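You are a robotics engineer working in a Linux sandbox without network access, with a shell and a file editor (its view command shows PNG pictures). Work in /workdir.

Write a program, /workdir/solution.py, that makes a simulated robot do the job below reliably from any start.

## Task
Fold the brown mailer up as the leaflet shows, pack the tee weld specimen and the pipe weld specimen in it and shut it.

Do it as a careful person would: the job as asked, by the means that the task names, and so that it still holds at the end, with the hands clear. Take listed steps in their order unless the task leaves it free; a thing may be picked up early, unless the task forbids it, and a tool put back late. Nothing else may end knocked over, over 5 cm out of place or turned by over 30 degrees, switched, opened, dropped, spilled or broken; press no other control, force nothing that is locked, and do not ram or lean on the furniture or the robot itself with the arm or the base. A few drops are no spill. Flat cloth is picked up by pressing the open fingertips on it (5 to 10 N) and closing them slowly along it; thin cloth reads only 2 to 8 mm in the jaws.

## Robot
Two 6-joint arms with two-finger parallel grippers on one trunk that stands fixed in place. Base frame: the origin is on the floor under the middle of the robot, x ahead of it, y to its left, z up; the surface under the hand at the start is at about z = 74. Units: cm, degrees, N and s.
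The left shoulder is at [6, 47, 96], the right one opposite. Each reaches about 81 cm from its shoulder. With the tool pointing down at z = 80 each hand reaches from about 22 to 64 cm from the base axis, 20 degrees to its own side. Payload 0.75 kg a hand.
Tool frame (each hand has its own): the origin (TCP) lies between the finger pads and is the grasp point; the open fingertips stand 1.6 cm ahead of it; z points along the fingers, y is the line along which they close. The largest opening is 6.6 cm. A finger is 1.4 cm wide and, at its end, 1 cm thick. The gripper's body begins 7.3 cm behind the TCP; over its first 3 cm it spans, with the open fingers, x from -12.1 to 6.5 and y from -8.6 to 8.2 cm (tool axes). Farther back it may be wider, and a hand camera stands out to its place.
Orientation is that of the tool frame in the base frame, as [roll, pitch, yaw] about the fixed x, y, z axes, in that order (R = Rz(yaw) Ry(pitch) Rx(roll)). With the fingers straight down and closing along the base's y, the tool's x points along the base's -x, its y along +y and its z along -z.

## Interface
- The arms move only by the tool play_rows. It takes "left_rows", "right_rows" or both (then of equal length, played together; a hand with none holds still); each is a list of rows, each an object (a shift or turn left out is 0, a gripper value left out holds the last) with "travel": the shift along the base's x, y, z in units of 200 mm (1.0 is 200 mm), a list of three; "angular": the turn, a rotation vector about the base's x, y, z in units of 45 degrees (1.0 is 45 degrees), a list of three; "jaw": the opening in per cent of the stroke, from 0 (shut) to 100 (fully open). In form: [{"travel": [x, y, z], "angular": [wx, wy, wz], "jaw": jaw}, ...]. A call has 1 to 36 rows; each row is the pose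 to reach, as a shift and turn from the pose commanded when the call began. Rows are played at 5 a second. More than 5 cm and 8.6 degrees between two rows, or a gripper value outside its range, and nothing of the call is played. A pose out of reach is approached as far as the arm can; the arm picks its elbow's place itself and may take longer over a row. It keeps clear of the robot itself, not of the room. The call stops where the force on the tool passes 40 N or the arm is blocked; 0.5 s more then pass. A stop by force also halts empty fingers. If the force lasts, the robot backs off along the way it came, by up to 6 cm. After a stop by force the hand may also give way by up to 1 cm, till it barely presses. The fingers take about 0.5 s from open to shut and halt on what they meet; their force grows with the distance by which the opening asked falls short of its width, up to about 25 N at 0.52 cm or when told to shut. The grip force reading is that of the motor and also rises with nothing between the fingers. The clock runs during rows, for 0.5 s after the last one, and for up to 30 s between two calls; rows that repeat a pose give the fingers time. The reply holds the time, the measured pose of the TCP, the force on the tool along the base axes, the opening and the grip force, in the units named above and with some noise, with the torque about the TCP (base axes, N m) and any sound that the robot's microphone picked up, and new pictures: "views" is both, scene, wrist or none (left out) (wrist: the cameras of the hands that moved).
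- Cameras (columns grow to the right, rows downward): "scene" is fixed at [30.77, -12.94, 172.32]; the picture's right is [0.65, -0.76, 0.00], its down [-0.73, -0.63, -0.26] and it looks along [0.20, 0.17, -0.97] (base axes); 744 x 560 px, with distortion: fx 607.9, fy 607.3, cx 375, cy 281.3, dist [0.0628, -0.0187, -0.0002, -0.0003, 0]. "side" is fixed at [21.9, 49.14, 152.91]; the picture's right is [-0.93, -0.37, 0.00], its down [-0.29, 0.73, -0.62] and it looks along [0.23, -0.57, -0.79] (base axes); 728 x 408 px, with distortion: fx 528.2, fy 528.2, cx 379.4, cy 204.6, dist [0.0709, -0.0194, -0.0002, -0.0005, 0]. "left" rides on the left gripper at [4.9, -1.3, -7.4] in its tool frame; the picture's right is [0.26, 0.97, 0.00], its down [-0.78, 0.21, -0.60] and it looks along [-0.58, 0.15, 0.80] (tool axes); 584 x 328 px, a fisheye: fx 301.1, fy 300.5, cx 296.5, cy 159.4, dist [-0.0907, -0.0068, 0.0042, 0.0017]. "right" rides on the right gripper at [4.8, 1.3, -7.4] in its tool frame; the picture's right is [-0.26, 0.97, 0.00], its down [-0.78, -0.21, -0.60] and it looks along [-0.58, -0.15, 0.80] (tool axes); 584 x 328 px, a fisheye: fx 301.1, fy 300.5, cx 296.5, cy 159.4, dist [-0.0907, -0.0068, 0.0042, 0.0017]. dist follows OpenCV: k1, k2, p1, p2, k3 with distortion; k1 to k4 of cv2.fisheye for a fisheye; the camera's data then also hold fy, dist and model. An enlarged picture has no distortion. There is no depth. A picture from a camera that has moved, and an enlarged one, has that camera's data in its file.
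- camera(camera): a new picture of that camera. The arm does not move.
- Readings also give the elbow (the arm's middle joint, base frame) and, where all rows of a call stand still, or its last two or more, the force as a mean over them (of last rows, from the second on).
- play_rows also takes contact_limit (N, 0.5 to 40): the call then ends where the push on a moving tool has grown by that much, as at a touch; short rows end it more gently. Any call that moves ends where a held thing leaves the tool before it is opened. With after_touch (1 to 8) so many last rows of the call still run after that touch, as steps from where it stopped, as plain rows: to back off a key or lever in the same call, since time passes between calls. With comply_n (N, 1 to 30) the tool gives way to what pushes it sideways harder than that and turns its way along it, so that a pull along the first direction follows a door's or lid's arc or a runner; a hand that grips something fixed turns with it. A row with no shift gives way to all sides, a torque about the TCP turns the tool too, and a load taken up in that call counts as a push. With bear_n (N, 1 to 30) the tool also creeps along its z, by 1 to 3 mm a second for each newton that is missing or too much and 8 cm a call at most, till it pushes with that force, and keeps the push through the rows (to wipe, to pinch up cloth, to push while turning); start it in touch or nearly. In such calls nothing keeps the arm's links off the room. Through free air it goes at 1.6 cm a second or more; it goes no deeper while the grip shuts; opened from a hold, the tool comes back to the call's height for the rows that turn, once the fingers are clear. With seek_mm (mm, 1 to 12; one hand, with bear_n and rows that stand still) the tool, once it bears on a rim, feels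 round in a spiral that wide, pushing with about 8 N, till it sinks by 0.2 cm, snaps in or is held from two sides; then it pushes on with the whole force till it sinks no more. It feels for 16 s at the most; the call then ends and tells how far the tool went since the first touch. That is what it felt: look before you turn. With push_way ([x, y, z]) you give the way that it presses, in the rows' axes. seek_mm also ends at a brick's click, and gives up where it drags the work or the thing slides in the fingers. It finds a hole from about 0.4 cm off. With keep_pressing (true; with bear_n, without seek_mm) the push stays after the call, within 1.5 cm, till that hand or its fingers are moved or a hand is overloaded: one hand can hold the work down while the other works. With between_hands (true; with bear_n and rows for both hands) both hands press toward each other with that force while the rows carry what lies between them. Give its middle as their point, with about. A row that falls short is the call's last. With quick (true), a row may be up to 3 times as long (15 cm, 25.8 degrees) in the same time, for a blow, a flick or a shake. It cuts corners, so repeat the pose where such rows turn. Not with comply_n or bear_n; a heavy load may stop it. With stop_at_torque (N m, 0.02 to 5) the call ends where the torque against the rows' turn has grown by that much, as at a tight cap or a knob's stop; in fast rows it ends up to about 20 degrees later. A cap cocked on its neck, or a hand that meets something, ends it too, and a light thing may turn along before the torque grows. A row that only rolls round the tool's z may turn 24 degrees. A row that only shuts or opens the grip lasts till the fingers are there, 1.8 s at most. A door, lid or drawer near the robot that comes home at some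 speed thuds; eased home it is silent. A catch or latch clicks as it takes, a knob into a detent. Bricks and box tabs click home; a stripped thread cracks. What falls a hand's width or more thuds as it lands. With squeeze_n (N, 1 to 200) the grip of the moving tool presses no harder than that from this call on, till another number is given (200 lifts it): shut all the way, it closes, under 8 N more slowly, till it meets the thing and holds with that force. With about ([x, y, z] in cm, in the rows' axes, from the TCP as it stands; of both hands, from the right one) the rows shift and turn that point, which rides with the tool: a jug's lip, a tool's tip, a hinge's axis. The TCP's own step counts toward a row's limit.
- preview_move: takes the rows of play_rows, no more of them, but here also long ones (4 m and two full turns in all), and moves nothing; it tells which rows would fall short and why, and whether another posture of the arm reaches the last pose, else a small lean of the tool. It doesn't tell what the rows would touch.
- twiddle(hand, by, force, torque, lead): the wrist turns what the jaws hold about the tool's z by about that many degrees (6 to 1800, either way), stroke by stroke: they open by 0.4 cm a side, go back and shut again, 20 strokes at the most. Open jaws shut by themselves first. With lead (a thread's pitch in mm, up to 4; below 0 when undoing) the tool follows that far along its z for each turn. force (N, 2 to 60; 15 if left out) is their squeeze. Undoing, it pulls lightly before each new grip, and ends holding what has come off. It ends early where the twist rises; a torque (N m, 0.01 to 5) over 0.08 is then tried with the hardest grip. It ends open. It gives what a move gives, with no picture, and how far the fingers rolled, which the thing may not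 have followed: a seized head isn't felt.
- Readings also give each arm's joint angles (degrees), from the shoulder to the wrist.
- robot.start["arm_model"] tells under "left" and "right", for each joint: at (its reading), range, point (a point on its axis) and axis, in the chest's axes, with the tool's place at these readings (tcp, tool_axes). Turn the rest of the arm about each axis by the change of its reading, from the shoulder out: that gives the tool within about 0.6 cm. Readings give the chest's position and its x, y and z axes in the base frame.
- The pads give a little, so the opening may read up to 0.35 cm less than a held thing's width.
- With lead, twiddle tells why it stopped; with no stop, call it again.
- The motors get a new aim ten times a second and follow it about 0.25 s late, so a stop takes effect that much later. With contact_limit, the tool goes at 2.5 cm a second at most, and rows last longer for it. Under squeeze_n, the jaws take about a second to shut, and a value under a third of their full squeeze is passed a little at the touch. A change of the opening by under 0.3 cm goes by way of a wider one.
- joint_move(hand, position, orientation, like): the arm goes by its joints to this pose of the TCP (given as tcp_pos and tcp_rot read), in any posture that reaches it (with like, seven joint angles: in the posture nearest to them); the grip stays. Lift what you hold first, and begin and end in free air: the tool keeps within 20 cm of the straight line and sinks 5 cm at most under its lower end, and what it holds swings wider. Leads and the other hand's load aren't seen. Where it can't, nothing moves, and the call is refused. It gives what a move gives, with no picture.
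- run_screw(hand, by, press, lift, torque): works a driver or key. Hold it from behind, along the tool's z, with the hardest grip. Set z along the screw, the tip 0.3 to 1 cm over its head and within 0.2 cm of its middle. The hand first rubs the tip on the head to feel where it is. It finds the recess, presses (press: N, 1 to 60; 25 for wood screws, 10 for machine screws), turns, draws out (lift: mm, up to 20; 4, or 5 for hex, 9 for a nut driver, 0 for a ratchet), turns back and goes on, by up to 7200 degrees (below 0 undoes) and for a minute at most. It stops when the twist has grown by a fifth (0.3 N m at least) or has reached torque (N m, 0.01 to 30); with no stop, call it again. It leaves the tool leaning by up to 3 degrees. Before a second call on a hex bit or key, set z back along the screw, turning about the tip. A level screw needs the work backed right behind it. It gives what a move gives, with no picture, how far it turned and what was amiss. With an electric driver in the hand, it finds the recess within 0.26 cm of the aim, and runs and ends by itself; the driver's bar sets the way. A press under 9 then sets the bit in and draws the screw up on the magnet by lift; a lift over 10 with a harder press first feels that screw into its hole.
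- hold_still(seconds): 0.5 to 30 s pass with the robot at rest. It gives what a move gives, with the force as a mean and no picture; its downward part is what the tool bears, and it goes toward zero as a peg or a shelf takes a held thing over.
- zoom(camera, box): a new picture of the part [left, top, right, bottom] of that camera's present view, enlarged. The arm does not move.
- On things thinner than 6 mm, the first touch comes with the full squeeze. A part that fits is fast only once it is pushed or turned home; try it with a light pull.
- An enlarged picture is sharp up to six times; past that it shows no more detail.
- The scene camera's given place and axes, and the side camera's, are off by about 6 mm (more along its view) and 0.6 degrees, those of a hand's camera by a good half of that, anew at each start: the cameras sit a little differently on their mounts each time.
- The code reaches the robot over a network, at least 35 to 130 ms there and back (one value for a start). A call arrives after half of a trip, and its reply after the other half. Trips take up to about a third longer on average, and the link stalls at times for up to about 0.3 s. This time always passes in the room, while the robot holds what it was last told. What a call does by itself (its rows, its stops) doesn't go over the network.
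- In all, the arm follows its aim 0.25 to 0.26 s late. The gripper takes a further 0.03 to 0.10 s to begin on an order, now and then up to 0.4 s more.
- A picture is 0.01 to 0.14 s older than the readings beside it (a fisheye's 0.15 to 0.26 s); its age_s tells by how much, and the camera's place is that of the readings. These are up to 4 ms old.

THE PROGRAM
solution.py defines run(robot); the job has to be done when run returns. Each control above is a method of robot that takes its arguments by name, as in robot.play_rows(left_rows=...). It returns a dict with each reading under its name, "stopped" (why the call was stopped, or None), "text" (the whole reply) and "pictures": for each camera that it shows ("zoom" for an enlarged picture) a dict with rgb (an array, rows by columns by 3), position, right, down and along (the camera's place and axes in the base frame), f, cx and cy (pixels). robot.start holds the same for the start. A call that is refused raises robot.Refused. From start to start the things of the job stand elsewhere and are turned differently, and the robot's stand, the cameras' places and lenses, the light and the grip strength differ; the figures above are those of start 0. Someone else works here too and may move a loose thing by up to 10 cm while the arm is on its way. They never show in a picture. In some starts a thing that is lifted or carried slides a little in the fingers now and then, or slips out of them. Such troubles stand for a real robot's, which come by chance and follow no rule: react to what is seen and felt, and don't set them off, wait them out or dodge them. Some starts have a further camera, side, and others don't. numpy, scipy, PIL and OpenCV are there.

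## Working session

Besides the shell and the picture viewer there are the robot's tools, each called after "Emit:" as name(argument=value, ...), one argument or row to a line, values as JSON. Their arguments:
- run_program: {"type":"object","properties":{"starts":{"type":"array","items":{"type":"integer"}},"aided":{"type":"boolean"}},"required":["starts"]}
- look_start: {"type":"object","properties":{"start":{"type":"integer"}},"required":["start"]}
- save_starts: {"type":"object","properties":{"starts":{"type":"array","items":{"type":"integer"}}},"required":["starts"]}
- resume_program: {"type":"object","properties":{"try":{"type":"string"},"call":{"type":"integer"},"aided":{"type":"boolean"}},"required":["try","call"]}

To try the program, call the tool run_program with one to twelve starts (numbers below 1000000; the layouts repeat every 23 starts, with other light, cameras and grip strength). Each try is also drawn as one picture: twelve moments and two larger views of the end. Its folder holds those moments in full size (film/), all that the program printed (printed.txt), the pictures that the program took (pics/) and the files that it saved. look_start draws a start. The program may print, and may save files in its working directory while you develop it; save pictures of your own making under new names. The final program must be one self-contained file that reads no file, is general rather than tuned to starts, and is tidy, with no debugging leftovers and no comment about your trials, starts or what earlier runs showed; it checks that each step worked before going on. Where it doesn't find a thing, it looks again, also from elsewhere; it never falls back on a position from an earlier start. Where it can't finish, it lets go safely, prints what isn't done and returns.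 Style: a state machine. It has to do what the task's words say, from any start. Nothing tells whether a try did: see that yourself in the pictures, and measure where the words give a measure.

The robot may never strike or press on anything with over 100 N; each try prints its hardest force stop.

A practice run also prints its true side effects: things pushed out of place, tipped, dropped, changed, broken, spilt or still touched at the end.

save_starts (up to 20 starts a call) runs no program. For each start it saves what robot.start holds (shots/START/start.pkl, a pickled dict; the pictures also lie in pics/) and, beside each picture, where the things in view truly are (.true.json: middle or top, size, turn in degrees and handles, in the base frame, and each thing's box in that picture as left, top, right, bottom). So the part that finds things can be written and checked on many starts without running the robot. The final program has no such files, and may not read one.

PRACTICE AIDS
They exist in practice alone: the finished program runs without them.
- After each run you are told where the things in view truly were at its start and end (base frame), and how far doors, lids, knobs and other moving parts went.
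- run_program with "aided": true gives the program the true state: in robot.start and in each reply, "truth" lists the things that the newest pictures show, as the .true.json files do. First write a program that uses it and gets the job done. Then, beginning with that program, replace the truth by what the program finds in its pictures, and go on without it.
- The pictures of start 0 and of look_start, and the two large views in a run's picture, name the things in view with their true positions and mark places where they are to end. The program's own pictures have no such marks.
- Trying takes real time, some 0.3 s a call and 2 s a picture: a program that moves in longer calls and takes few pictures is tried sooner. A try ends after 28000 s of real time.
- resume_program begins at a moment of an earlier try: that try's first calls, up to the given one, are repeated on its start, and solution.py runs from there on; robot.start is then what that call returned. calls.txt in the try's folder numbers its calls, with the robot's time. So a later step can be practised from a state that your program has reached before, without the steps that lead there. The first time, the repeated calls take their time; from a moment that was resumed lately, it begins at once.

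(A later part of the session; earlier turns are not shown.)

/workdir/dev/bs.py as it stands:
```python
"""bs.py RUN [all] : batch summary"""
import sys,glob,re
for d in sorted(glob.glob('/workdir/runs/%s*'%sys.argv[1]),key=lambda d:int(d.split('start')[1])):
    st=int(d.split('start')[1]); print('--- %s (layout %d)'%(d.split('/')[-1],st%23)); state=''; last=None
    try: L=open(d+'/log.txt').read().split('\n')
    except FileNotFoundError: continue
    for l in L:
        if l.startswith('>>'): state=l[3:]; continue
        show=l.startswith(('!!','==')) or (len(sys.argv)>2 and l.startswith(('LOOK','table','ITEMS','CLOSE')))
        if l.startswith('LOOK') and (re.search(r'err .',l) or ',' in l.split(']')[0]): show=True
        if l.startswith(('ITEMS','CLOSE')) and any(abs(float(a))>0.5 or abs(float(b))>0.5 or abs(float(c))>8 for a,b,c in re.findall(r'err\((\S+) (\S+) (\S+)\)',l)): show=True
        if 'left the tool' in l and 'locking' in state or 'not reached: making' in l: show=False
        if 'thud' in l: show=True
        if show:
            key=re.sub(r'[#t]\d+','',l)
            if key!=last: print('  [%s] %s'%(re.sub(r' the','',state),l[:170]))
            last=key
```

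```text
truly, parts that move: brown mailer right outer wall turns from 90 (shut) to 0 (open) degrees: -0 at the start, -0 to 0.8 on the way, -0 at the end; brown mailer right wall top turns from 90 (shut) to 0 (open) degrees: -0 at the start, -0 to -0 on the way, -0 at the end; brown mailer right inner wall turns from 90 (shut) to 0 (open) degrees: -0 at the start, -0 to -0 on the way, -0 at the end; brown mailer right back ear turns from 90 (shut) to 0 (open) degrees: 0 at the start, 0 to 0 on the way, 0 at the end; brown mailer right front ear turns from 90 (shut) to 0 (open) degrees: -0 at the start, -4.9 to -0 on the way, -1.3 at the end; brown mailer left inner wall turns from 90 (shut) to 0 (open) degrees: -0 at the start, -0.1 to -0 on the way, -0 at the end; brown mailer left wall top turns from 90 (shut) to 0 (open) degrees: -0 at the start, -0.1 to -0 on the way, -0 at the end; brown mailer left outer wall turns from 90 (shut) to 0 (open) degrees: -0 at the start, -0 to 0.6 on the way, 0 at the end

start 65: the program ran to its end; ended at 1263 s after 603 calls; force stops 0; side effects: none; picture: runs/059_start65/film.png
truly, at the start (base frame, cm): brown mailer middle [30.4, -4.3, 74.1], turned -79.0 degrees; tee weld specimen middle [57.7, -27.1, 74.8], turned 175.0 degrees; brown mailer inside top [30.8, -4.3, 74.3], turned -79.0 degrees; pipe weld specimen middle [58.2, 26.0, 74.8], turned 164.0 degrees; brown mailer right inner wall middle [34.0, -22.8, 74.1], turned to -0.0 degrees (shut 90.0, open 0.0); brown mailer right wall top middle [33.4, -19.6, 74.1], turned to -0.0 degrees (shut 90.0, open 0.0); brown mailer right outer wall middle [32.8, -16.4, 74.1], turned to -0.0 degrees (shut 90.0, open 0.0); brown mailer right back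 ear middle [40.4, -13.9, 74.1], turned to 0.0 degrees (shut 90.0, open 0.0); brown mailer right front ear middle [24.8, -16.9, 74.1], turned to -0.0 degrees (shut 90.0, open 0.0); brown mailer right lid wing middle [48.2, -11.4, 74.1], turned to 0.0 degrees (shut 90.0, open 0.0); brown mailer back wall middle [38.4, -2.8, 74.1], turned to -0.0 degrees (shut 90.0, open 0.0); brown mailer front wall middle [22.5, -5.9, 74.1], turned to -0.0 degrees (shut 90.0, open 0.0); brown mailer lid middle [46.2, -1.3, 74.1], turned to -0.0 degrees (shut 90.0, open 0.0); brown mailer tuck flap middle [53.6, 0.2, 74.1], turned to -0.0 degrees (shut 90.0, open 0.0); brown mailer left back ear middle [36.1, 8.2, 74.1], turned to 0.0 degrees (shut 90.0, open 0.0); brown mailer left outer wall middle [28.1, 7.7, 74.1], turned to -0.0 degrees (shut 90.0, open 0.0)
truly, at the end (base frame, cm): brown mailer middle [39.5, 0.2, 74.1], turned -88.0 degrees; tee weld specimen middle [39.8, -3.2, 75.1], turned 93.0 degrees; brown mailer inside top [39.9, 0.2, 74.3], turned -88.0 degrees; brown mailer left wall top middle [39.1, 9.2, 80.1], turned to 74.3 degrees (shut 90.0, open 0.0); brown mailer right wall top middle [39.8, -8.8, 80.1], turned to 78.7 degrees (shut 90.0, open 0.0); brown mailer left outer wall middle [39.1, 9.5, 77.1], turned to 89.7 degrees (shut 90.0, open 0.0); brown mailer left inner wall middle [39.1, 8.8, 77.4], turned to 104.8 degrees (shut 90.0, open 0.0); brown mailer left lid wing middle [39.3, 8.1, 77.7], turned to 98.8 degrees (shut 90.0, open 0.0); brown mailer left back ear middle [42.0, 9.3, 76.9], turned to 89.5 degrees (shut 90.0, open 0.0); brown mailer right front ear middle [36.9, -8.9, 77.0], turned to 89.5 degrees (shut 90.0, open 0.0); brown mailer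 right outer wall middle [39.8, -9.1, 77.1], turned to 89.6 degrees (shut 90.0, open 0.0); brown mailer right inner wall middle [39.8, -8.4, 77.3], turned to 100.5 degrees (shut 90.0, open 0.0); brown mailer right lid wing middle [39.9, -8.0, 77.7], turned to 89.9 degrees (shut 90.0, open 0.0); brown mailer right back ear middle [42.6, -8.7, 76.9], turned to 89.5 degrees (shut 90.0, open 0.0); brown mailer lid middle [39.5, 0.2, 79.8], turned to 91.5 degrees (shut 90.0, open 0.0); brown mailer front wall middle [34.3, 0.0, 77.1], turned to 89.3 degrees (shut 90.0, open 0.0)
truly, parts that move: brown mailer right inner wall turns from 90 (shut) to 0 (open) degrees: -0 at the start, -0 to 111 on the way, 100.5 at the end; brown mailer right wall top turns from 90 (shut) to 0 (open) degrees: -0 at the start, -0 to 87.7 on the way, 78.7 at the end; brown mailer right outer wall turns from 90 (shut) to 0 (open) degrees: -0 at the start, -0.1 to 90.1 on the way, 89.6 at the end; brown mailer right back ear turns from 90 (shut) to 0 (open) degrees: 0 at the start, -13.3 to 140.2 on the way, 89.5 at the end; brown mailer right front ear turns from 90 (shut) to 0 (open) degrees: -0 at the start, -27.6 to 153.1 on the way, 89.5 at the end; brown mailer right lid wing turns from 90 (shut) to 0 (open) degrees: 0 at the start, -15.3 to 156.9 on the way, 89.9 at the end; brown mailer back wall turns from 90 (shut) to 0 (open) degrees: -0 at the start, -0 to 142.5 on the way, 91.1 at the end; brown mailer front wall turns from 90 (shut) to 0 (open) degrees: -0 at the start, -0 to 146.3 on the way, 89.3 at the end

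start 66: the program ran to its end; ended at 1202 s after 538 calls; force stops 3, the hardest at 40 N; side effects: none; picture: runs/059_start66/film.png
truly, at the start (base frame, cm): brown mailer middle [33.4, -0.6, 74.1], turned -79.0 degrees; tee weld specimen middle [50.9, -30.0, 74.8], turned -18.0 degrees; brown mailer inside top [33.8, -0.5, 74.3], turned -79.0 degrees; pipe weld specimen middle [54.5, 23.5, 74.8], turned 116.0 degrees; brown mailer right outer wall middle [35.8, -12.6, 74.1], turned to -0.0 degrees (shut 90.0, open 0.0); brown mailer right front ear middle [27.8, -13.2, 74.1], turned to -0.0 degrees (shut 90.0, open 0.0); brown mailer right wall top middle [36.5, -15.9, 74.1], turned to -0.0 degrees (shut 90.0, open 0.0); brown mailer right inner wall middle [37.1, -19.0, 74.1], turned to -0.0 degrees (shut 90.0, open 0.0); brown mailer right back ear middle [43.4, -10.0, 74.1], turned to 0.0 degrees (shut 90.0, open 0.0); brown mailer front wall middle [25.5, -2.2, 74.1], turned to 0.0 degrees (shut 90.0, open 0.0); brown mailer back wall middle [41.3, 1.0, 74.1], turned to -0.0 degrees (shut 90.0, open 0.0); brown mailer left front ear middle [23.3, 8.9, 74.1], turned to -0.0 degrees (shut 90.0, open 0.0); brown mailer left outer wall middle [30.9, 11.5, 74.1], turned to -0.0 degrees (shut 90.0, open 0.0); brown mailer left wall top middle [30.3, 14.7, 74.1], turned to -0.0 degrees (shut 90.0, open 0.0); brown mailer left inner wall middle [29.6, 17.8, 74.1], turned to -0.0 degrees (shut 90.0, open 0.0); brown mailer right lid wing middle [51.2, -7.5, 74.1], turned to 0.0 degrees (shut 90.0, open 0.0)
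truly, at the end (base frame, cm): brown mailer middle [38.3, -0.2, 74.1], turned -86.0 degrees; tee weld specimen middle [37.3, -3.6, 75.1], turned -86.0 degrees; brown mailer inside top [38.7, -0.1, 74.3], turned -86.0 degrees; pipe weld specimen middle [37.2, 3.0, 75.1], turned 104.0 degrees; brown mailer left wall top middle [37.7, 8.8, 80.1], turned to 83.0 degrees (shut 90.0, open 0.0); brown mailer right wall top middle [39.0, -9.2, 80.1], turned to 83.2 degrees (shut 90.0, open 0.0); brown mailer left outer wall middle [37.6, 9.2, 77.1], turned to 89.6 degrees (shut 90.0, open 0.0); brown mailer left front ear middle [34.7, 8.6, 77.0], turned to 89.5 degrees (shut 90.0, open 0.0); brown mailer left inner wall middle [37.7, 8.5, 77.3], turned to 96.2 degrees (shut 90.0, open 0.0); brown mailer left lid wing middle [37.9, 7.6, 77.7], turned to 101.9 degrees (shut 90.0, open 0.0); brown mailer left back ear middle [40.5, 9.0, 76.9], turned to 89.5 degrees (shut 90.0, open 0.0); brown mailer right front ear middle [36.0, -9.4, 77.0], turned to 89.4 degrees (shut 90.0, open 0.0); brown mailer right outer wall middle [39.0, -9.5, 77.1], turned to 89.6 degrees (shut 90.0, open 0.0); brown mailer right inner wall middle [38.9, -8.8, 77.3], turned to 96.1 degrees (shut 90.0, open 0.0); brown mailer right lid wing middle [39.0, -8.2, 77.7], turned to 95.0 degrees (shut 90.0, open 0.0); brown mailer right back ear middle [41.8, -9.0, 76.9], turned to 89.5 degrees (shut 90.0, open 0.0)
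truly, parts that move: brown mailer right outer wall turns from 90 (shut) to 0 (open) degrees: -0 at the start, -0.1 to 90.3 on the way, 89.6 at the end; brown mailer right front ear turns from 90 (shut) to 0 (open) degrees: -0 at the start, -6.6 to 148.2 on the way, 89.4 at the end; brown mailer right wall top turns from 90 (shut) to 0 (open) degrees: -0 at the start, -0 to 98.2 on the way, 83.2 at the end; brown mailer right inner wall turns from 90 (shut) to 0 (open) degrees: -0 at the start, -0 to 110.1 on the way, 96.1 at the end; brown mailer right back ear turns from 90 (shut) to 0 (open) degrees: 0 at the start, -30.4 to 148.4 on the way, 89.5 at the end; brown mailer front wall turns from 90 (shut) to 0 (open) degrees: 0 at the start, 0 to 138.2 on the way, 89.2 at the end; brown mailer back wall turns from 90 (shut) to 0 (open) degrees: -0 at the start, -0 to 148.8 on the way, 91.3 at the end; brown mailer left front ear turns from 90 (shut) to 0 (open) degrees: -0 at the start, -6.6 to 158.6 on the way, 89.5 at the end

start 67: the program ran to its end; ended at 1095 s after 506 calls; force stops 0; side effects: none; picture: runs/059_start67/film.png
truly, at the start (base frame, cm): brown mailer middle [35.1, -12.9, 74.1], turned -73.0 degrees; tee weld specimen middle [52.8, -26.3, 74.8], turned -75.0 degrees; brown mailer inside top [35.5, -12.8, 74.3], turned -73.0 degrees; pipe weld specimen middle [49.8, 17.4, 74.8], turned 11.0 degrees; brown mailer left inner wall middle [29.7, 5.0, 74.1], turned to -0.0 degrees (shut 90.0, open 0.0); brown mailer left wall top middle [30.6, 2.0, 74.1], turned to -0.0 degrees (shut 90.0, open 0.0); brown mailer left outer wall middle [31.5, -1.2, 74.1], turned to -0.0 degrees (shut 90.0, open 0.0); brown mailer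 left back ear middle [39.5, 0.1, 74.1], turned to 0.0 degrees (shut 90.0, open 0.0); brown mailer right inner wall middle [40.6, -30.9, 74.1], turned to -0.0 degrees (shut 90.0, open 0.0); brown mailer right wall top middle [39.7, -27.8, 74.1], turned to -0.0 degrees (shut 90.0, open 0.0); brown mailer right outer wall middle [38.7, -24.7, 74.1], turned to -0.0 degrees (shut 90.0, open 0.0); brown mailer left lid wing middle [47.5, 1.6, 74.1], turned to 0.0 degrees (shut 90.0, open 0.0); brown mailer right front ear middle [30.8, -26.0, 74.1], turned to -0.0 degrees (shut 90.0, open 0.0); brown mailer left front ear middle [24.2, -4.5, 74.1], turned to -0.0 degrees (shut 90.0, open 0.0); brown mailer right back ear middle [46.0, -21.4, 74.1], turned to 0.0 degrees (shut 90.0, open 0.0); brown mailer back wall middle [42.9, -10.6, 74.1], turned to -0.0 degrees (shut 90.0, open 0.0)
truly, at the end (base frame, cm): brown mailer middle [37.5, 0.6, 74.1], turned -88.0 degrees; tee weld specimen middle [36.8, -2.7, 75.1], turned -178.0 degrees; brown mailer inside top [37.9, 0.6, 74.3], turned -88.0 degrees; pipe weld specimen middle [36.0, 4.0, 75.1], turned 0.0 degrees; brown mailer left wall top middle [37.2, 9.6, 80.1], turned to 82.0 degrees (shut 90.0, open 0.0); brown mailer right wall top middle [37.8, -8.4, 80.1], turned to 83.4 degrees (shut 90.0, open 0.0); brown mailer left front ear middle [34.3, 9.5, 77.0], turned to 89.4 degrees (shut 90.0, open 0.0); brown mailer left outer wall middle [37.2, 9.9, 77.1], turned to 89.6 degrees (shut 90.0, open 0.0); brown mailer left inner wall middle [37.2, 9.2, 77.3], turned to 97.2 degrees (shut 90.0, open 0.0); brown mailer left lid wing middle [37.4, 8.4, 77.7], turned to 101.1 degrees (shut 90.0, open 0.0); brown mailer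 right front ear middle [34.8, -8.5, 77.0], turned to 89.4 degrees (shut 90.0, open 0.0); brown mailer right outer wall middle [37.8, -8.8, 77.1], turned to 89.6 degrees (shut 90.0, open 0.0); brown mailer left back ear middle [40.1, 9.7, 76.9], turned to 89.5 degrees (shut 90.0, open 0.0); brown mailer right inner wall middle [37.7, -8.1, 77.3], turned to 95.8 degrees (shut 90.0, open 0.0); brown mailer right lid wing middle [37.8, -7.5, 77.7], turned to 93.0 degrees (shut 90.0, open 0.0); brown mailer right back ear middle [40.6, -8.3, 76.9], turned to 89.5 degrees (shut 90.0, open 0.0)
truly, parts that move: brown mailer left inner wall turns from 90 (shut) to 0 (open) degrees: -0 at the start, -0 to 110.3 on the way, 97.2 at the end; brown mailer left wall top turns from 90 (shut) to 0 (open) degrees: -0 at the start, -0.4 to 98.7 on the way, 82 at the end; brown mailer left outer wall turns from 90 (shut) to 0 (open) degrees: -0 at the start, -0.1 to 90.4 on the way, 89.6 at the end; brown mailer left back ear turns from 90 (shut) to 0 (open) degrees: 0 at the start, -27.8 to 142.3 on the way, 89.5 at the end; brown mailer right inner wall turns from 90 (shut) to 0 (open) degrees: -0 at the start, -0 to 110.6 on the way, 95.8 at the end; brown mailer right wall top turns from 90 (shut) to 0 (open) degrees: -0 at the start, -0 to 98.5 on the way, 83.4 at the end; brown mailer right outer wall turns from 90 (shut) to 0 (open) degrees: -0 at the start, -0.1 to 90.3 on the way, 89.6 at the end; brown mailer left lid wing turns from 90 (shut) to 0 (open) degrees: 0 at the start, 0 to 170.7 on the way, 101.1 at the end

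start 71: the program ran to its end; ended at 1087 s after 479 calls; force stops 0; side effects: none; picture: runs/059_start71/film.png
truly, at the start (base frame, cm): brown mailer middle [29.4, -6.2, 74.1], turned -89.0 degrees; tee weld specimen middle [41.7, -25.7, 74.8], turned 108.0 degrees; brown mailer inside top [29.8, -6.2, 74.3], turned -89.0 degrees; pipe weld specimen middle [51.2, 15.7, 74.8], turned -28.0 degrees; brown mailer left back ear middle [37.2, 5.1, 74.1], turned to 0.0 degrees (shut 90.0, open 0.0); brown mailer left outer wall middle [29.3, 6.1, 74.1], turned to -0.0 degrees (shut 90.0, open 0.0); brown mailer left wall top middle [29.2, 9.4, 74.1], turned to -0.0 degrees (shut 90.0, open 0.0); brown mailer left inner wall middle [29.2, 12.6, 74.1], turned to -0.0 degrees (shut 90.0, open 0.0); brown mailer left lid wing middle [45.3, 4.3, 74.1], turned to 0.0 degrees (shut 90.0, open 0.0); brown mailer back wall middle [37.5, -6.1, 74.1], turned to -0.0 degrees (shut 90.0, open 0.0); brown mailer left front ear middle [21.3, 5.0, 74.1], turned to -0.0 degrees (shut 90.0, open 0.0); brown mailer lid middle [45.4, -6.0, 74.1], turned to -0.0 degrees (shut 90.0, open 0.0); brown mailer right inner wall middle [29.5, -25.0, 74.1], turned to -0.0 degrees (shut 90.0, open 0.0); brown mailer right wall top middle [29.5, -21.8, 74.1], turned to -0.0 degrees (shut 90.0, open 0.0); brown mailer right back ear middle [37.4, -17.4, 74.1], turned to 0.0 degrees (shut 90.0, open 0.0); brown mailer right outer wall middle [29.5, -18.5, 74.1], turned to -0.0 degrees (shut 90.0, open 0.0)
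truly, at the end (base frame, cm): brown mailer middle [38.1, 0.0, 74.1], turned -89.0 degrees; tee weld specimen middle [37.4, -3.3, 75.1], turned -90.0 degrees; brown mailer inside top [38.5, 0.0, 74.3], turned -89.0 degrees; pipe weld specimen middle [37.5, 3.2, 75.1], turned -43.0 degrees; brown mailer left wall top middle [37.9, 9.0, 80.1], turned to 82.9 degrees (shut 90.0, open 0.0); brown mailer right wall top middle [38.3, -9.0, 80.1], turned to 83.7 degrees (shut 90.0, open 0.0); brown mailer left front ear middle [35.0, 8.9, 77.0], turned to 89.4 degrees (shut 90.0, open 0.0); brown mailer left outer wall middle [37.9, 9.3, 77.1], turned to 89.6 degrees (shut 90.0, open 0.0); brown mailer left inner wall middle [37.9, 8.6, 77.3], turned to 96.4 degrees (shut 90.0, open 0.0); brown mailer right front ear middle [35.4, -9.1, 77.0], turned to 89.4 degrees (shut 90.0, open 0.0); brown mailer left lid wing middle [38.0, 7.8, 77.7], turned to 100.3 degrees (shut 90.0, open 0.0); brown mailer right outer wall middle [38.3, -9.4, 77.1], turned to 89.6 degrees (shut 90.0, open 0.0); brown mailer right inner wall middle [38.3, -8.6, 77.3], turned to 95.6 degrees (shut 90.0, open 0.0); brown mailer right lid wing middle [38.4, -8.1, 77.7], turned to 93.7 degrees (shut 90.0, open 0.0); brown mailer left back ear middle [40.7, 9.1, 76.9], turned to 89.5 degrees (shut 90.0, open 0.0); brown mailer right back ear middle [41.2, -8.9, 76.9], turned to 89.5 degrees (shut 90.0, open 0.0)
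truly, parts that move: brown mailer left back ear turns from 90 (shut) to 0 (open) degrees: 0 at the start, -28.2 to 141.1 on the way, 89.5 at the end; brown mailer left outer wall turns from 90 (shut) to 0 (open) degrees: -0 at the start, -0.1 to 90.4 on the way, 89.6 at the end; brown mailer left wall top turns from 90 (shut) to 0 (open) degrees: -0 at the start, -0.6 to 98.7 on the way, 82.9 at the end; brown mailer left inner wall turns from 90 (shut) to 0 (open) degrees: -0 at the start, -0.1 to 110.4 on the way, 96.4 at the end; brown mailer left lid wing turns from 90 (shut) to 0 (open) degrees: 0 at the start, 0 to 169.4 on the way, 100.3 at the end; brown mailer back wall turns from 90 (shut) to 0 (open) degrees: -0 at the start, -0 to 148.3 on the way, 91.3 at the end; brown mailer left front ear turns from 90 (shut) to 0 (open) degrees: -0 at the start, -27.2 to 152.3 on the way, 89.4 at the end; brown mailer lid turns from 90 (shut) to 0 (open) degrees: -0 at the start, -1.7 to 91.4 on the way, 91.4 at the end

start 72: the program ran to its end; ended at 1083 s after 488 calls; force stops 0; side effects: none; picture: runs/059_start72/film.png
truly, at the start (base frame, cm): brown mailer middle [29.4, -3.3, 74.1], turned -72.0 degrees; tee weld specimen middle [44.4, -31.8, 74.8], turned 138.0 degrees; brown mailer inside top [29.8, -3.2, 74.3], turned -72.0 degrees; pipe weld specimen middle [51.6, 13.7, 74.8], turned 30.0 degrees; brown mailer left back ear middle [33.6, 9.9, 74.1], turned to 0.0 degrees (shut 90.0, open 0.0); brown mailer left lid wing middle [41.6, 11.5, 74.1], turned to 0.0 degrees (shut 90.0, open 0.0); brown mailer left outer wall middle [25.7, 8.4, 74.1], turned to -0.0 degrees (shut 90.0, open 0.0); brown mailer back wall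 middle [37.2, -0.8, 74.1], turned to -0.0 degrees (shut 90.0, open 0.0); brown mailer left wall top middle [24.7, 11.5, 74.1], turned to -0.0 degrees (shut 90.0, open 0.0); brown mailer lid middle [44.7, 1.6, 74.1], turned to -0.0 degrees (shut 90.0, open 0.0); brown mailer left inner wall middle [23.7, 14.6, 74.1], turned to -0.0 degrees (shut 90.0, open 0.0); brown mailer right outer wall middle [33.2, -15.0, 74.1], turned to -0.0 degrees (shut 90.0, open 0.0); brown mailer right wall top middle [34.2, -18.1, 74.1], turned to -0.0 degrees (shut 90.0, open 0.0); brown mailer left front ear middle [18.4, 5.0, 74.1], turned to -0.0 degrees (shut 90.0, open 0.0); brown mailer right front ear middle [25.3, -16.4, 74.1], turned to -0.0 degrees (shut 90.0, open 0.0); brown mailer right inner wall middle [35.2, -21.2, 74.1], turned to -0.0 degrees (shut 90.0, open 0.0)
truly, at the end (base frame, cm): brown mailer middle [38.3, 2.1, 74.1], turned -93.0 degrees; tee weld specimen middle [38.2, -1.0, 75.1], turned 88.0 degrees; brown mailer inside top [38.7, 2.1, 74.3], turned -93.0 degrees; pipe weld specimen middle [37.8, 5.5, 75.1], turned 13.0 degrees; brown mailer left wall top middle [38.7, 11.2, 80.1], turned to 84.4 degrees (shut 90.0, open 0.0); brown mailer right wall top middle [37.8, -6.9, 80.1], turned to 82.8 degrees (shut 90.0, open 0.0); brown mailer left front ear middle [35.8, 11.3, 77.0], turned to 89.4 degrees (shut 90.0, open 0.0); brown mailer left outer wall middle [38.8, 11.5, 77.1], turned to 89.5 degrees (shut 90.0, open 0.0); brown mailer left inner wall middle [38.7, 10.8, 77.2], turned to 94.8 degrees (shut 90.0, open 0.0); brown mailer left lid wing middle [38.8, 10.1, 77.7], turned to 96.5 degrees (shut 90.0, open 0.0); brown mailer right outer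 wall middle [37.8, -7.2, 77.1], turned to 89.6 degrees (shut 90.0, open 0.0); brown mailer right front ear middle [34.9, -6.7, 77.0], turned to 89.4 degrees (shut 90.0, open 0.0); brown mailer right inner wall middle [37.8, -6.5, 77.3], turned to 96.5 degrees (shut 90.0, open 0.0); brown mailer right lid wing middle [38.0, -5.9, 77.7], turned to 93.9 degrees (shut 90.0, open 0.0); brown mailer left back ear middle [41.6, 11.0, 76.9], turned to 89.5 degrees (shut 90.0, open 0.0); brown mailer right back ear middle [40.6, -7.0, 76.9], turned to 89.5 degrees (shut 90.0, open 0.0)
truly, parts that move: brown mailer left back ear turns from 90 (shut) to 0 (open) degrees: 0 at the start, -27.1 to 143.5 on the way, 89.5 at the end; brown mailer left lid wing turns from 90 (shut) to 0 (open) degrees: 0 at the start, 0 to 163.2 on the way, 96.5 at the end; brown mailer left outer wall turns from 90 (shut) to 0 (open) degrees: -0 at the start, -0.1 to 90.3 on the way, 89.5 at the end; brown mailer back wall turns from 90 (shut) to 0 (open) degrees: -0 at the start, -0 to 147.5 on the way, 91.3 at the end; brown mailer left wall top turns from 90 (shut) to 0 (open) degrees: -0 at the start, -0.4 to 98.7 on the way, 84.4 at the end; brown mailer lid turns from 90 (shut) to 0 (open) degrees: -0 at the start, -0.2 to 91.4 on the way, 91.4 at the end; brown mailer left inner wall turns from 90 (shut) to 0 (open) degrees: -0 at the start, -0.1 to 110.9 on the way, 94.8 at the end; brown mailer right outer wall turns from 90 (shut) to 0 (open) degrees: -0 at the start, -0.1 to 89.9 on the way, 89.6 at the end

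start 74: the program ran to its end; ended at 467 s after 242 calls; force stops 1, the hardest at 40 N; side effects: none; picture: runs/059_start74/film.png
truly, at the start (base frame, cm): brown mailer middle [39.0, -1.8, 74.1], turned -52.0 degrees; tee weld specimen middle [63.0, -19.3, 74.8], turned -164.0 degrees; brown mailer inside top [39.3, -1.6, 74.3], turned -52.0 degrees; pipe weld specimen middle [54.4, 22.1, 74.8], turned 105.0 degrees; monitor power key middle [54.2, -69.4, 102.2], slid to -0.0 (shut 0.0, open 0.2); brown mailer left inner wall middle [27.3, 12.9, 74.1], turned to -0.0 degrees (shut 90.0, open 0.0); brown mailer left wall top middle [29.3, 10.4, 74.1], turned to -0.0 degrees (shut 90.0, open 0.0); brown mailer left back ear middle [38.2, 11.9, 74.1], turned to 0.0 degrees (shut 90.0, open 0.0); brown mailer left outer wall middle [31.3, 7.8, 74.1], turned to -0.0 degrees (shut 90.0, open 0.0); teaching monitor middle [37.7, -96.5, 121.9], turned to 0.0 degrees (shut -8.0, open 3.0); brown mailer left lid wing middle [45.1, 16.3, 74.1], turned to 0.0 degrees (shut 90.0, open 0.0); brown mailer left front ear middle [25.8, 2.0, 74.1], turned to -0.0 degrees (shut 90.0, open 0.0); brown mailer back wall middle [45.3, 3.2, 74.1], turned to -0.0 degrees (shut 90.0, open 0.0); screen lift column middle [46.3, -99.7, 93.3], slid to -0.0 (shut -5.0, open 15.0); brown mailer lid middle [51.5, 8.2, 74.1], turned to -0.0 degrees (shut 90.0, open 0.0); brown mailer front wall middle [32.7, -6.8, 74.1], turned to 0.0 degrees (shut 90.0, open 0.0)
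truly, at the end (base frame, cm): brown mailer middle [41.9, -0.3, 77.4], turned -83.0 degrees; tee weld specimen middle [54.6, -26.8, 74.8], turned -165.0 degrees; brown mailer inside top [42.3, -0.3, 77.3], turned -83.0 degrees; pipe weld specimen middle [53.6, 28.2, 74.8], turned 104.0 degrees; brown mailer right front ear middle [40.2, -11.8, 83.2], turned to -1.3 degrees (shut 90.0, open 0.0); brown mailer left front ear middle [37.5, 10.5, 83.2], turned to -1.2 degrees (shut 90.0, open 0.0); brown mailer right inner wall middle [44.2, -18.9, 77.4], turned to -0.0 degrees (shut 90.0, open 0.0); brown mailer left inner wall middle [39.6, 18.3, 77.4], turned to -0.1 degrees (shut 90.0, open 0.0); brown mailer right wall top middle [43.8, -15.8, 77.4], turned to 0.3 degrees (shut 90.0, open 0.0); brown mailer left wall top middle [39.9, 15.2, 77.4], turned to 0.4 degrees (shut 90.0, open 0.0); brown mailer right outer wall middle [43.4, -12.5, 77.4], turned to 0.0 degrees (shut 90.0, open 0.0); brown mailer front wall middle [38.9, -0.7, 83.3], turned to 74.2 degrees (shut 90.0, open 0.0); brown mailer left outer wall middle [40.3, 11.9, 77.4], turned to 0.0 degrees (shut 90.0, open 0.0); brown mailer left back ear middle [47.3, 11.7, 74.2], turned to 0.2 degrees (shut 90.0, open 0.0); brown mailer right back ear middle [50.0, -10.6, 74.2], turned to 0.0 degrees (shut 90.0, open 0.0); brown mailer left lid wing middle [55.4, 11.8, 74.2], turned to 0.2 degrees (shut 90.0, open 0.0)
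truly, parts that move: monitor power key slides from 0 (shut) to 2 (open) mm: -0 at the start, -0 to -0 on the way, -0 at the end; brown mailer left inner wall turns from 90 (shut) to 0 (open) degrees: -0 at the start, -0.1 to -0 on the way, -0.1 at the end; brown mailer left wall top turns from 90 (shut) to 0 (open) degrees: -0 at the start, -0 to 0.8 on the way, 0.4 at the end; brown mailer left back ear turns from 90 (shut) to 0 (open) degrees: 0 at the start, 0 to 0.2 on the way, 0.2 at the end; brown mailer left outer wall turns from 90 (shut) to 0 (open) degrees: -0 at the start, -0.1 to 0.6 on the way, 0 at the end; teaching monitor turns from -8 (shut) to 3 (open) degrees: 0 at the start, 0 to 0 on the way, 0 at the end; brown mailer left lid wing turns from 90 (shut) to 0 (open) degrees: 0 at the start, 0 to 0.2 on the way, 0.2 at the end; brown mailer left front ear turns from 90 (shut) to 0 (open) degrees: -0 at the start, -4 to 0.1 on the way, -1.2 at the end

start 78: the program ran to its end; ended at 390 s after 205 calls; force stops 1, the hardest at 40 N; side effects: none; picture: runs/059_start78/film.png
truly, at the start (base frame, cm): brown mailer middle [32.7, -14.4, 74.1], turned -78.0 degrees; tee weld specimen middle [52.4, -40.0, 74.8], turned -166.0 degrees; brown mailer inside top [33.1, -14.3, 74.3], turned -78.0 degrees; pipe weld specimen middle [43.7, 13.5, 74.8], turned -90.0 degrees; brown mailer right inner wall middle [36.4, -32.8, 74.1], turned to -0.0 degrees (shut 90.0, open 0.0); brown mailer right wall top middle [35.8, -29.7, 74.1], turned to -0.0 degrees (shut 90.0, open 0.0); brown mailer right outer wall middle [35.1, -26.4, 74.1], turned to -0.0 degrees (shut 90.0, open 0.0); brown mailer left wall top middle [29.6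, 0.9, 74.1], turned to -0.0 degrees (shut 90.0, open 0.0); brown mailer left outer wall middle [30.2, -2.3, 74.1], turned to -0.0 degrees (shut 90.0, open 0.0); brown mailer left inner wall middle [28.9, 4.0, 74.1], turned to -0.0 degrees (shut 90.0, open 0.0); brown mailer right front ear middle [27.1, -27.0, 74.1], turned to -0.0 degrees (shut 90.0, open 0.0); brown mailer left front ear middle [22.6, -5.0, 74.1], turned to -0.0 degrees (shut 90.0, open 0.0); brown mailer right back ear middle [42.7, -23.8, 74.1], turned to 0.0 degrees (shut 90.0, open 0.0); brown mailer left back ear middle [38.2, -1.8, 74.1], turned to 0.0 degrees (shut 90.0, open 0.0); brown mailer front wall middle [24.8, -16.0, 74.1], turned to 0.0 degrees (shut 90.0, open 0.0); brown mailer right lid wing middle [50.5, -21.3, 74.1], turned to 0.0 degrees (shut 90.0, open 0.0)
truly, at the end (base frame, cm): brown mailer middle [41.1, -1.1, 76.9], turned -86.0 degrees; tee weld specimen middle [52.4, -40.0, 74.8], turned -166.0 degrees; brown mailer inside top [41.5, -1.1, 76.8], turned -86.0 degrees; pipe weld specimen middle [48.9, 20.2, 74.8], turned -89.0 degrees; brown mailer right front ear middle [38.1, -12.5, 82.2], turned to -1.4 degrees (shut 90.0, open 0.0); brown mailer left front ear middle [36.7, 9.9, 82.2], turned to -1.4 degrees (shut 90.0, open 0.0); brown mailer right inner wall middle [42.3, -19.8, 76.9], turned to -0.0 degrees (shut 90.0, open 0.0); brown mailer right wall top middle [42.1, -16.6, 76.9], turned to 0.5 degrees (shut 90.0, open 0.0); brown mailer left inner wall middle [39.9, 17.7, 76.9], turned to -0.0 degrees (shut 90.0, open 0.0); brown mailer right outer wall middle [41.9, -13.4, 76.9], turned to 0.0 degrees (shut 90.0, open 0.0); brown mailer left wall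 top middle [40.1, 14.5, 76.9], turned to -0.2 degrees (shut 90.0, open 0.0); brown mailer front wall middle [37.5, -1.3, 82.3], turned to 73.9 degrees (shut 90.0, open 0.0); brown mailer left outer wall middle [40.4, 11.2, 76.9], turned to 0.2 degrees (shut 90.0, open 0.0); brown mailer right back ear middle [49.0, -11.8, 74.6], turned to 0.1 degrees (shut 90.0, open 0.0); brown mailer left back ear middle [47.6, 10.6, 74.6], turned to 0.4 degrees (shut 90.0, open 0.0); brown mailer right lid wing middle [57.0, -10.4, 75.8], turned to 5.7 degrees (shut 90.0, open 0.0)
truly, parts that move: brown mailer right inner wall turns from 90 (shut) to 0 (open) degrees: -0 at the start, -0 to -0 on the way, -0 at the end; brown mailer right wall top turns from 90 (shut) to 0 (open) degrees: -0 at the start, -0 to 0.8 on the way, 0.5 at the end; brown mailer right outer wall turns from 90 (shut) to 0 (open) degrees: -0 at the start, -0.1 to 0.6 on the way, 0 at the end; brown mailer left wall top turns from 90 (shut) to 0 (open) degrees: -0 at the start, -0.2 to 0.6 on the way, -0.2 at the end; brown mailer left outer wall turns from 90 (shut) to 0 (open) degrees: -0 at the start, -0.1 to 0.7 on the way, 0.2 at the end; brown mailer left inner wall turns from 90 (shut) to 0 (open) degrees: -0 at the start, -0 to 0.1 on the way, -0 at the end; brown mailer right front ear turns from 90 (shut) to 0 (open) degrees: -0 at the start, -5.4 to 0.1 on the way, -1.4 at the end; brown mailer left front ear turns from 90 (shut) to 0 (open) degrees: -0 at the start, -5.4 to 0.3 on the way, -1.4 at the end
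```

```bash
cd /workdir && python3 dev/bs.py 059 | cut -c1-175 | awk '!s[substr($0,1,70)]++' | head -120
```

```text
--- 059_start60 (layout 14)
  [folding front wall #189 t326] !! #198 stopped in row 14 (left hand): the force on the tool passed its limit at 40 N (the reading []
  [folding front wall #189 t326] !! trouble: stopped in row 14 (left hand): the force on the tool passed its limit at 40 N (the readings are from @ ['set_front']
  [folding front wall #189 t326] == GAVE UP the mailer is not seen clearly folding the front wall
--- 059_start62 (layout 16)
  [folding back wall #183 t334] LOOK #204 q[0.62] (32.3 -0.2 -103) back=57 | err back-5
  [folding back wall #183 t334] !! not reached: folding the back wall
  [shutting lid #478 t1052] !! #491 stopped in row 2 (right hand): the held thing left the tool; the commanded pose is now the []
  [shutting lid #478 t1052] == DONE t1115 {'lid': 91.3, 'tuck': 88.3, 'front': 89.1, 'back': 91.3}
--- 059_start63 (layout 17)
  [folding front wall #174 t309] !! #183 stopped in row 14 (left hand): the force on the tool passed its limit at 40 N (the reading []
  [folding front wall #174 t309] !! trouble: stopped in row 14 (left hand): the force on the tool passed its limit at 40 N (the readings are from @ ['set_front']
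  [folding front wall #174 t309] == GAVE UP the mailer is not seen clearly folding the front wall
--- 059_start65 (layout 19)
  [folding right ears #216 t414] !! #223 None ['right hand out of reach, approached as far as the arm can: row 13 (row 13: the arm would m']
  [folding right ears #216 t414] !! trouble: a pose was out of reach @ ['fold_ears', 'fold_ear']
  [folding right ears #216 t414] !! not reached: folding the right ears
  [folding right ears #231 t446] !! #236 None ['right hand out of reach, approached as far as the arm can: row 13 (row 13: the arm would m']
  [folding right ears #231 t446] !! trouble: a pose was out of reach @ ['fold_ears', 'fold_ear']
  [folding right ears #231 t446] !! not reached: folding the right ears
  [locking right side #308 t656] !! not reached: locking the right side
  [locking right side #347 t740] LOOK #377 q[0.65] (37.9 -0.1 -95) outerR=90 innerR=87 | err topR+14 innerR-14
  [locking left side #377 t805] LOOK #416 q[0.63] (38.2 -0.1 -95) outerL=90 innerL=86 | err topR+14 innerR-14 topL+19 innerL-20
  [packing tee specimen #416 t894] !! #430 stopped in row 3 (right hand): the held thing left the tool; the commanded pose is now the []
  [packing tee specimen #416 t894] !! trouble: stopped in row 3 (right hand): the held thing left the tool; the commanded pose is now the measured  @ ['pack']
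  [packing tee specimen #416 t894] LOOK #438 q[0.62] (38.2 -0.1 -95)  | err topR+14 innerR-14 topL+19 innerL-20
  [packing tee specimen #416 t894] !! not reached: packing the tee specimen
  [packing tee specimen #443 t946] LOOK #470 q[0.62] (38.2 -0.1 -95)  | err topR+14 innerR-14 topL+19 innerL-20
  [folding right wing #500 t1034] LOOK #520 q[0.59] (39.0 -0.1 -95) wingR=96 | err topR+14 innerR-14 topL+19 innerL-19
  [sliding #520 t1082] LOOK #531 q[0.67] (36.3 -0.2 -89)  | err topR+14 innerR-14 topL+19 innerL-19
  [folding left wing #531 t1109] LOOK #552 q[0.67] (36.9 -0.3 -90) wingL=98 | err topR+14 innerR-14 topL+19 innerL-19
  [folding tuck flap #552 t1158] LOOK #569 q[0.69] (38.0 -0.3 -91) tuck=51 | err tuck+5 topR+14 innerR-14 topL+19 innerL-19
  [shutting lid #569 t1199] !! #581 stopped in row 2 (right hand): the held thing left the tool; the commanded pose is now the []
  [shutting lid #569 t1199] LOOK #603 q[0.64] (38.7 0.2 -88) lid=86 tuck=90 | err lid-6 topR+14 innerR-14 topL+18 innerL-19
  [shutting lid #569 t1199] == DONE t1263 {'lid': 91.5, 'tuck': 88.0, 'front': 89.3, 'back': 91.1}
--- 059_start66 (layout 20)
  [squaring blank #75 t114] !! not reached: squaring the blank
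  [folding front wall #161 t288] !! #167 stopped in row 14 (left hand): the force on the tool passed its limit at 40 N (the reading []
  [folding front wall #161 t288] !! trouble: stopped in row 14 (left hand): the force on the tool passed its limit at 40 N (the readings are from @ ['set_front']
  [folding front wall #161 t288] LOOK #180 q[0.35, 0.39, 0.44, 0.41] (40.7 -1.1 -84) front=95 | err front+17 back-10
  [locking left side #317 t715] !! #328 stopped in row 18 (left hand): the force on the tool passed its limit at 40 N (the reading []
  [locking left side #317 t715] !! trouble: stopped in row 18 (left hand): the force on the tool passed its limit at 40 N (the readings are from @ ['lock_side', 'roll_side']
  [locking left side #317 t715] LOOK #336 q[0.59] (35.7 -0.4 -92) outerL=95 innerL=1 | err outerL+44 topL-42
  [locking left side #317 t715] !! not reached: locking the left side
  [locking left side #336 t766] !! #347 stopped in row 14 (left hand): the force on the tool passed its limit at 40 N (the reading []
  [locking left side #336 t766] !! trouble: stopped in row 14 (left hand): the force on the tool passed its limit at 40 N (the readings are from @ ['lock_side', 'roll_side']
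  [locking left side #336 t766] LOOK #355 q[0.6] (36.1 -0.6 -92) outerL=58 innerL=19 | err outerL+7 topL-26 innerL+18
  [locking left side #336 t766] !! not reached: locking the left side
  [packing pipe specimen #420 t946] CLOSE #423 pipe(54.9 23.6 0) m0.21 err(0.6 -0.0 0)
  [packing pipe specimen #420 t946] CLOSE #426 pipe(54.9 23.6 0) m0.14 err(0.6 -0.0 0)
  [shutting lid #505 t1136] !! #518 stopped in row 2 (right hand): the held thing left the tool; the commanded pose is now the []
  [shutting lid #505 t1136] == DONE t1201 {'lid': 91.4, 'tuck': 88.2, 'front': 89.2, 'back': 91.3}
--- 059_start67 (layout 21)
  [squaring blank #91 t144] !! not reached: squaring the blank
  [shutting lid #473 t1032] !! #488 stopped in row 4 (right hand): the held thing left the tool; the commanded pose is now the []
  [shutting lid #473 t1032] !! #489 stopped (right hand): the held thing left the tool; the commanded pose is now the measured []
  [shutting lid #473 t1032] == DONE t1095 {'lid': 91.5, 'tuck': 88.0, 'front': 89.1, 'back': 91.1}
--- 059_start71 (layout 2)
  [shutting lid #449 t1025] LOOK #479 q[0.77] (38.4 0.2 -89) lid=92 tuck=83 | err tuck-5
  [shutting lid #449 t1025] == DONE t1087 {'lid': 91.4, 'tuck': 88.2, 'front': 89.1, 'back': 91.3}
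--- 059_start72 (layout 3)
  [squaring blank #90 t147] !! not reached: squaring the blank
  [shutting lid #457 t1019] !! #468 stopped in row 2 (right hand): the held thing left the tool; the commanded pose is now the []
  [shutting lid #457 t1019] LOOK #488 q[0.63] (38.1 2.4 -92) lid=86 tuck=90 | err lid-5
  [shutting lid #457 t1019] == DONE t1082 {'lid': 91.4, 'tuck': 88.2, 'front': 89.1, 'back': 91.3}
--- 059_start74 (layout 5)
  [making room #91 t150] CLOSE #94 pipe(54.8 22.2 0) m0.20 err(0.6 0.2 0)
  [making room #91 t150] CLOSE #97 pipe(54.8 22.3 0) m0.14 err(0.6 0.3 0)
  [squaring blank #109 t184] !! not reached: squaring the blank
  [folding front wall #218 t395] !! #227 stopped in row 14 (left hand): the force on the tool passed its limit at 40 N (the reading []
  [folding front wall #218 t395] !! trouble: stopped in row 14 (left hand): the force on the tool passed its limit at 40 N (the readings are from @ ['set_front']
  [folding front wall #218 t395] == GAVE UP the mailer is not seen clearly folding the front wall
--- 059_start78 (layout 9)
  [folding front wall #182 t317] !! #190 stopped in row 14 (left hand): the force on the tool passed its limit at 40 N (the reading []
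  [folding front wall #182 t317] !! trouble: stopped in row 14 (left hand): the force on the tool passed its limit at 40 N (the readings are from @ ['set_front']
  [folding front wall #182 t317] == GAVE UP the mailer is not seen clearly folding the front wall
```

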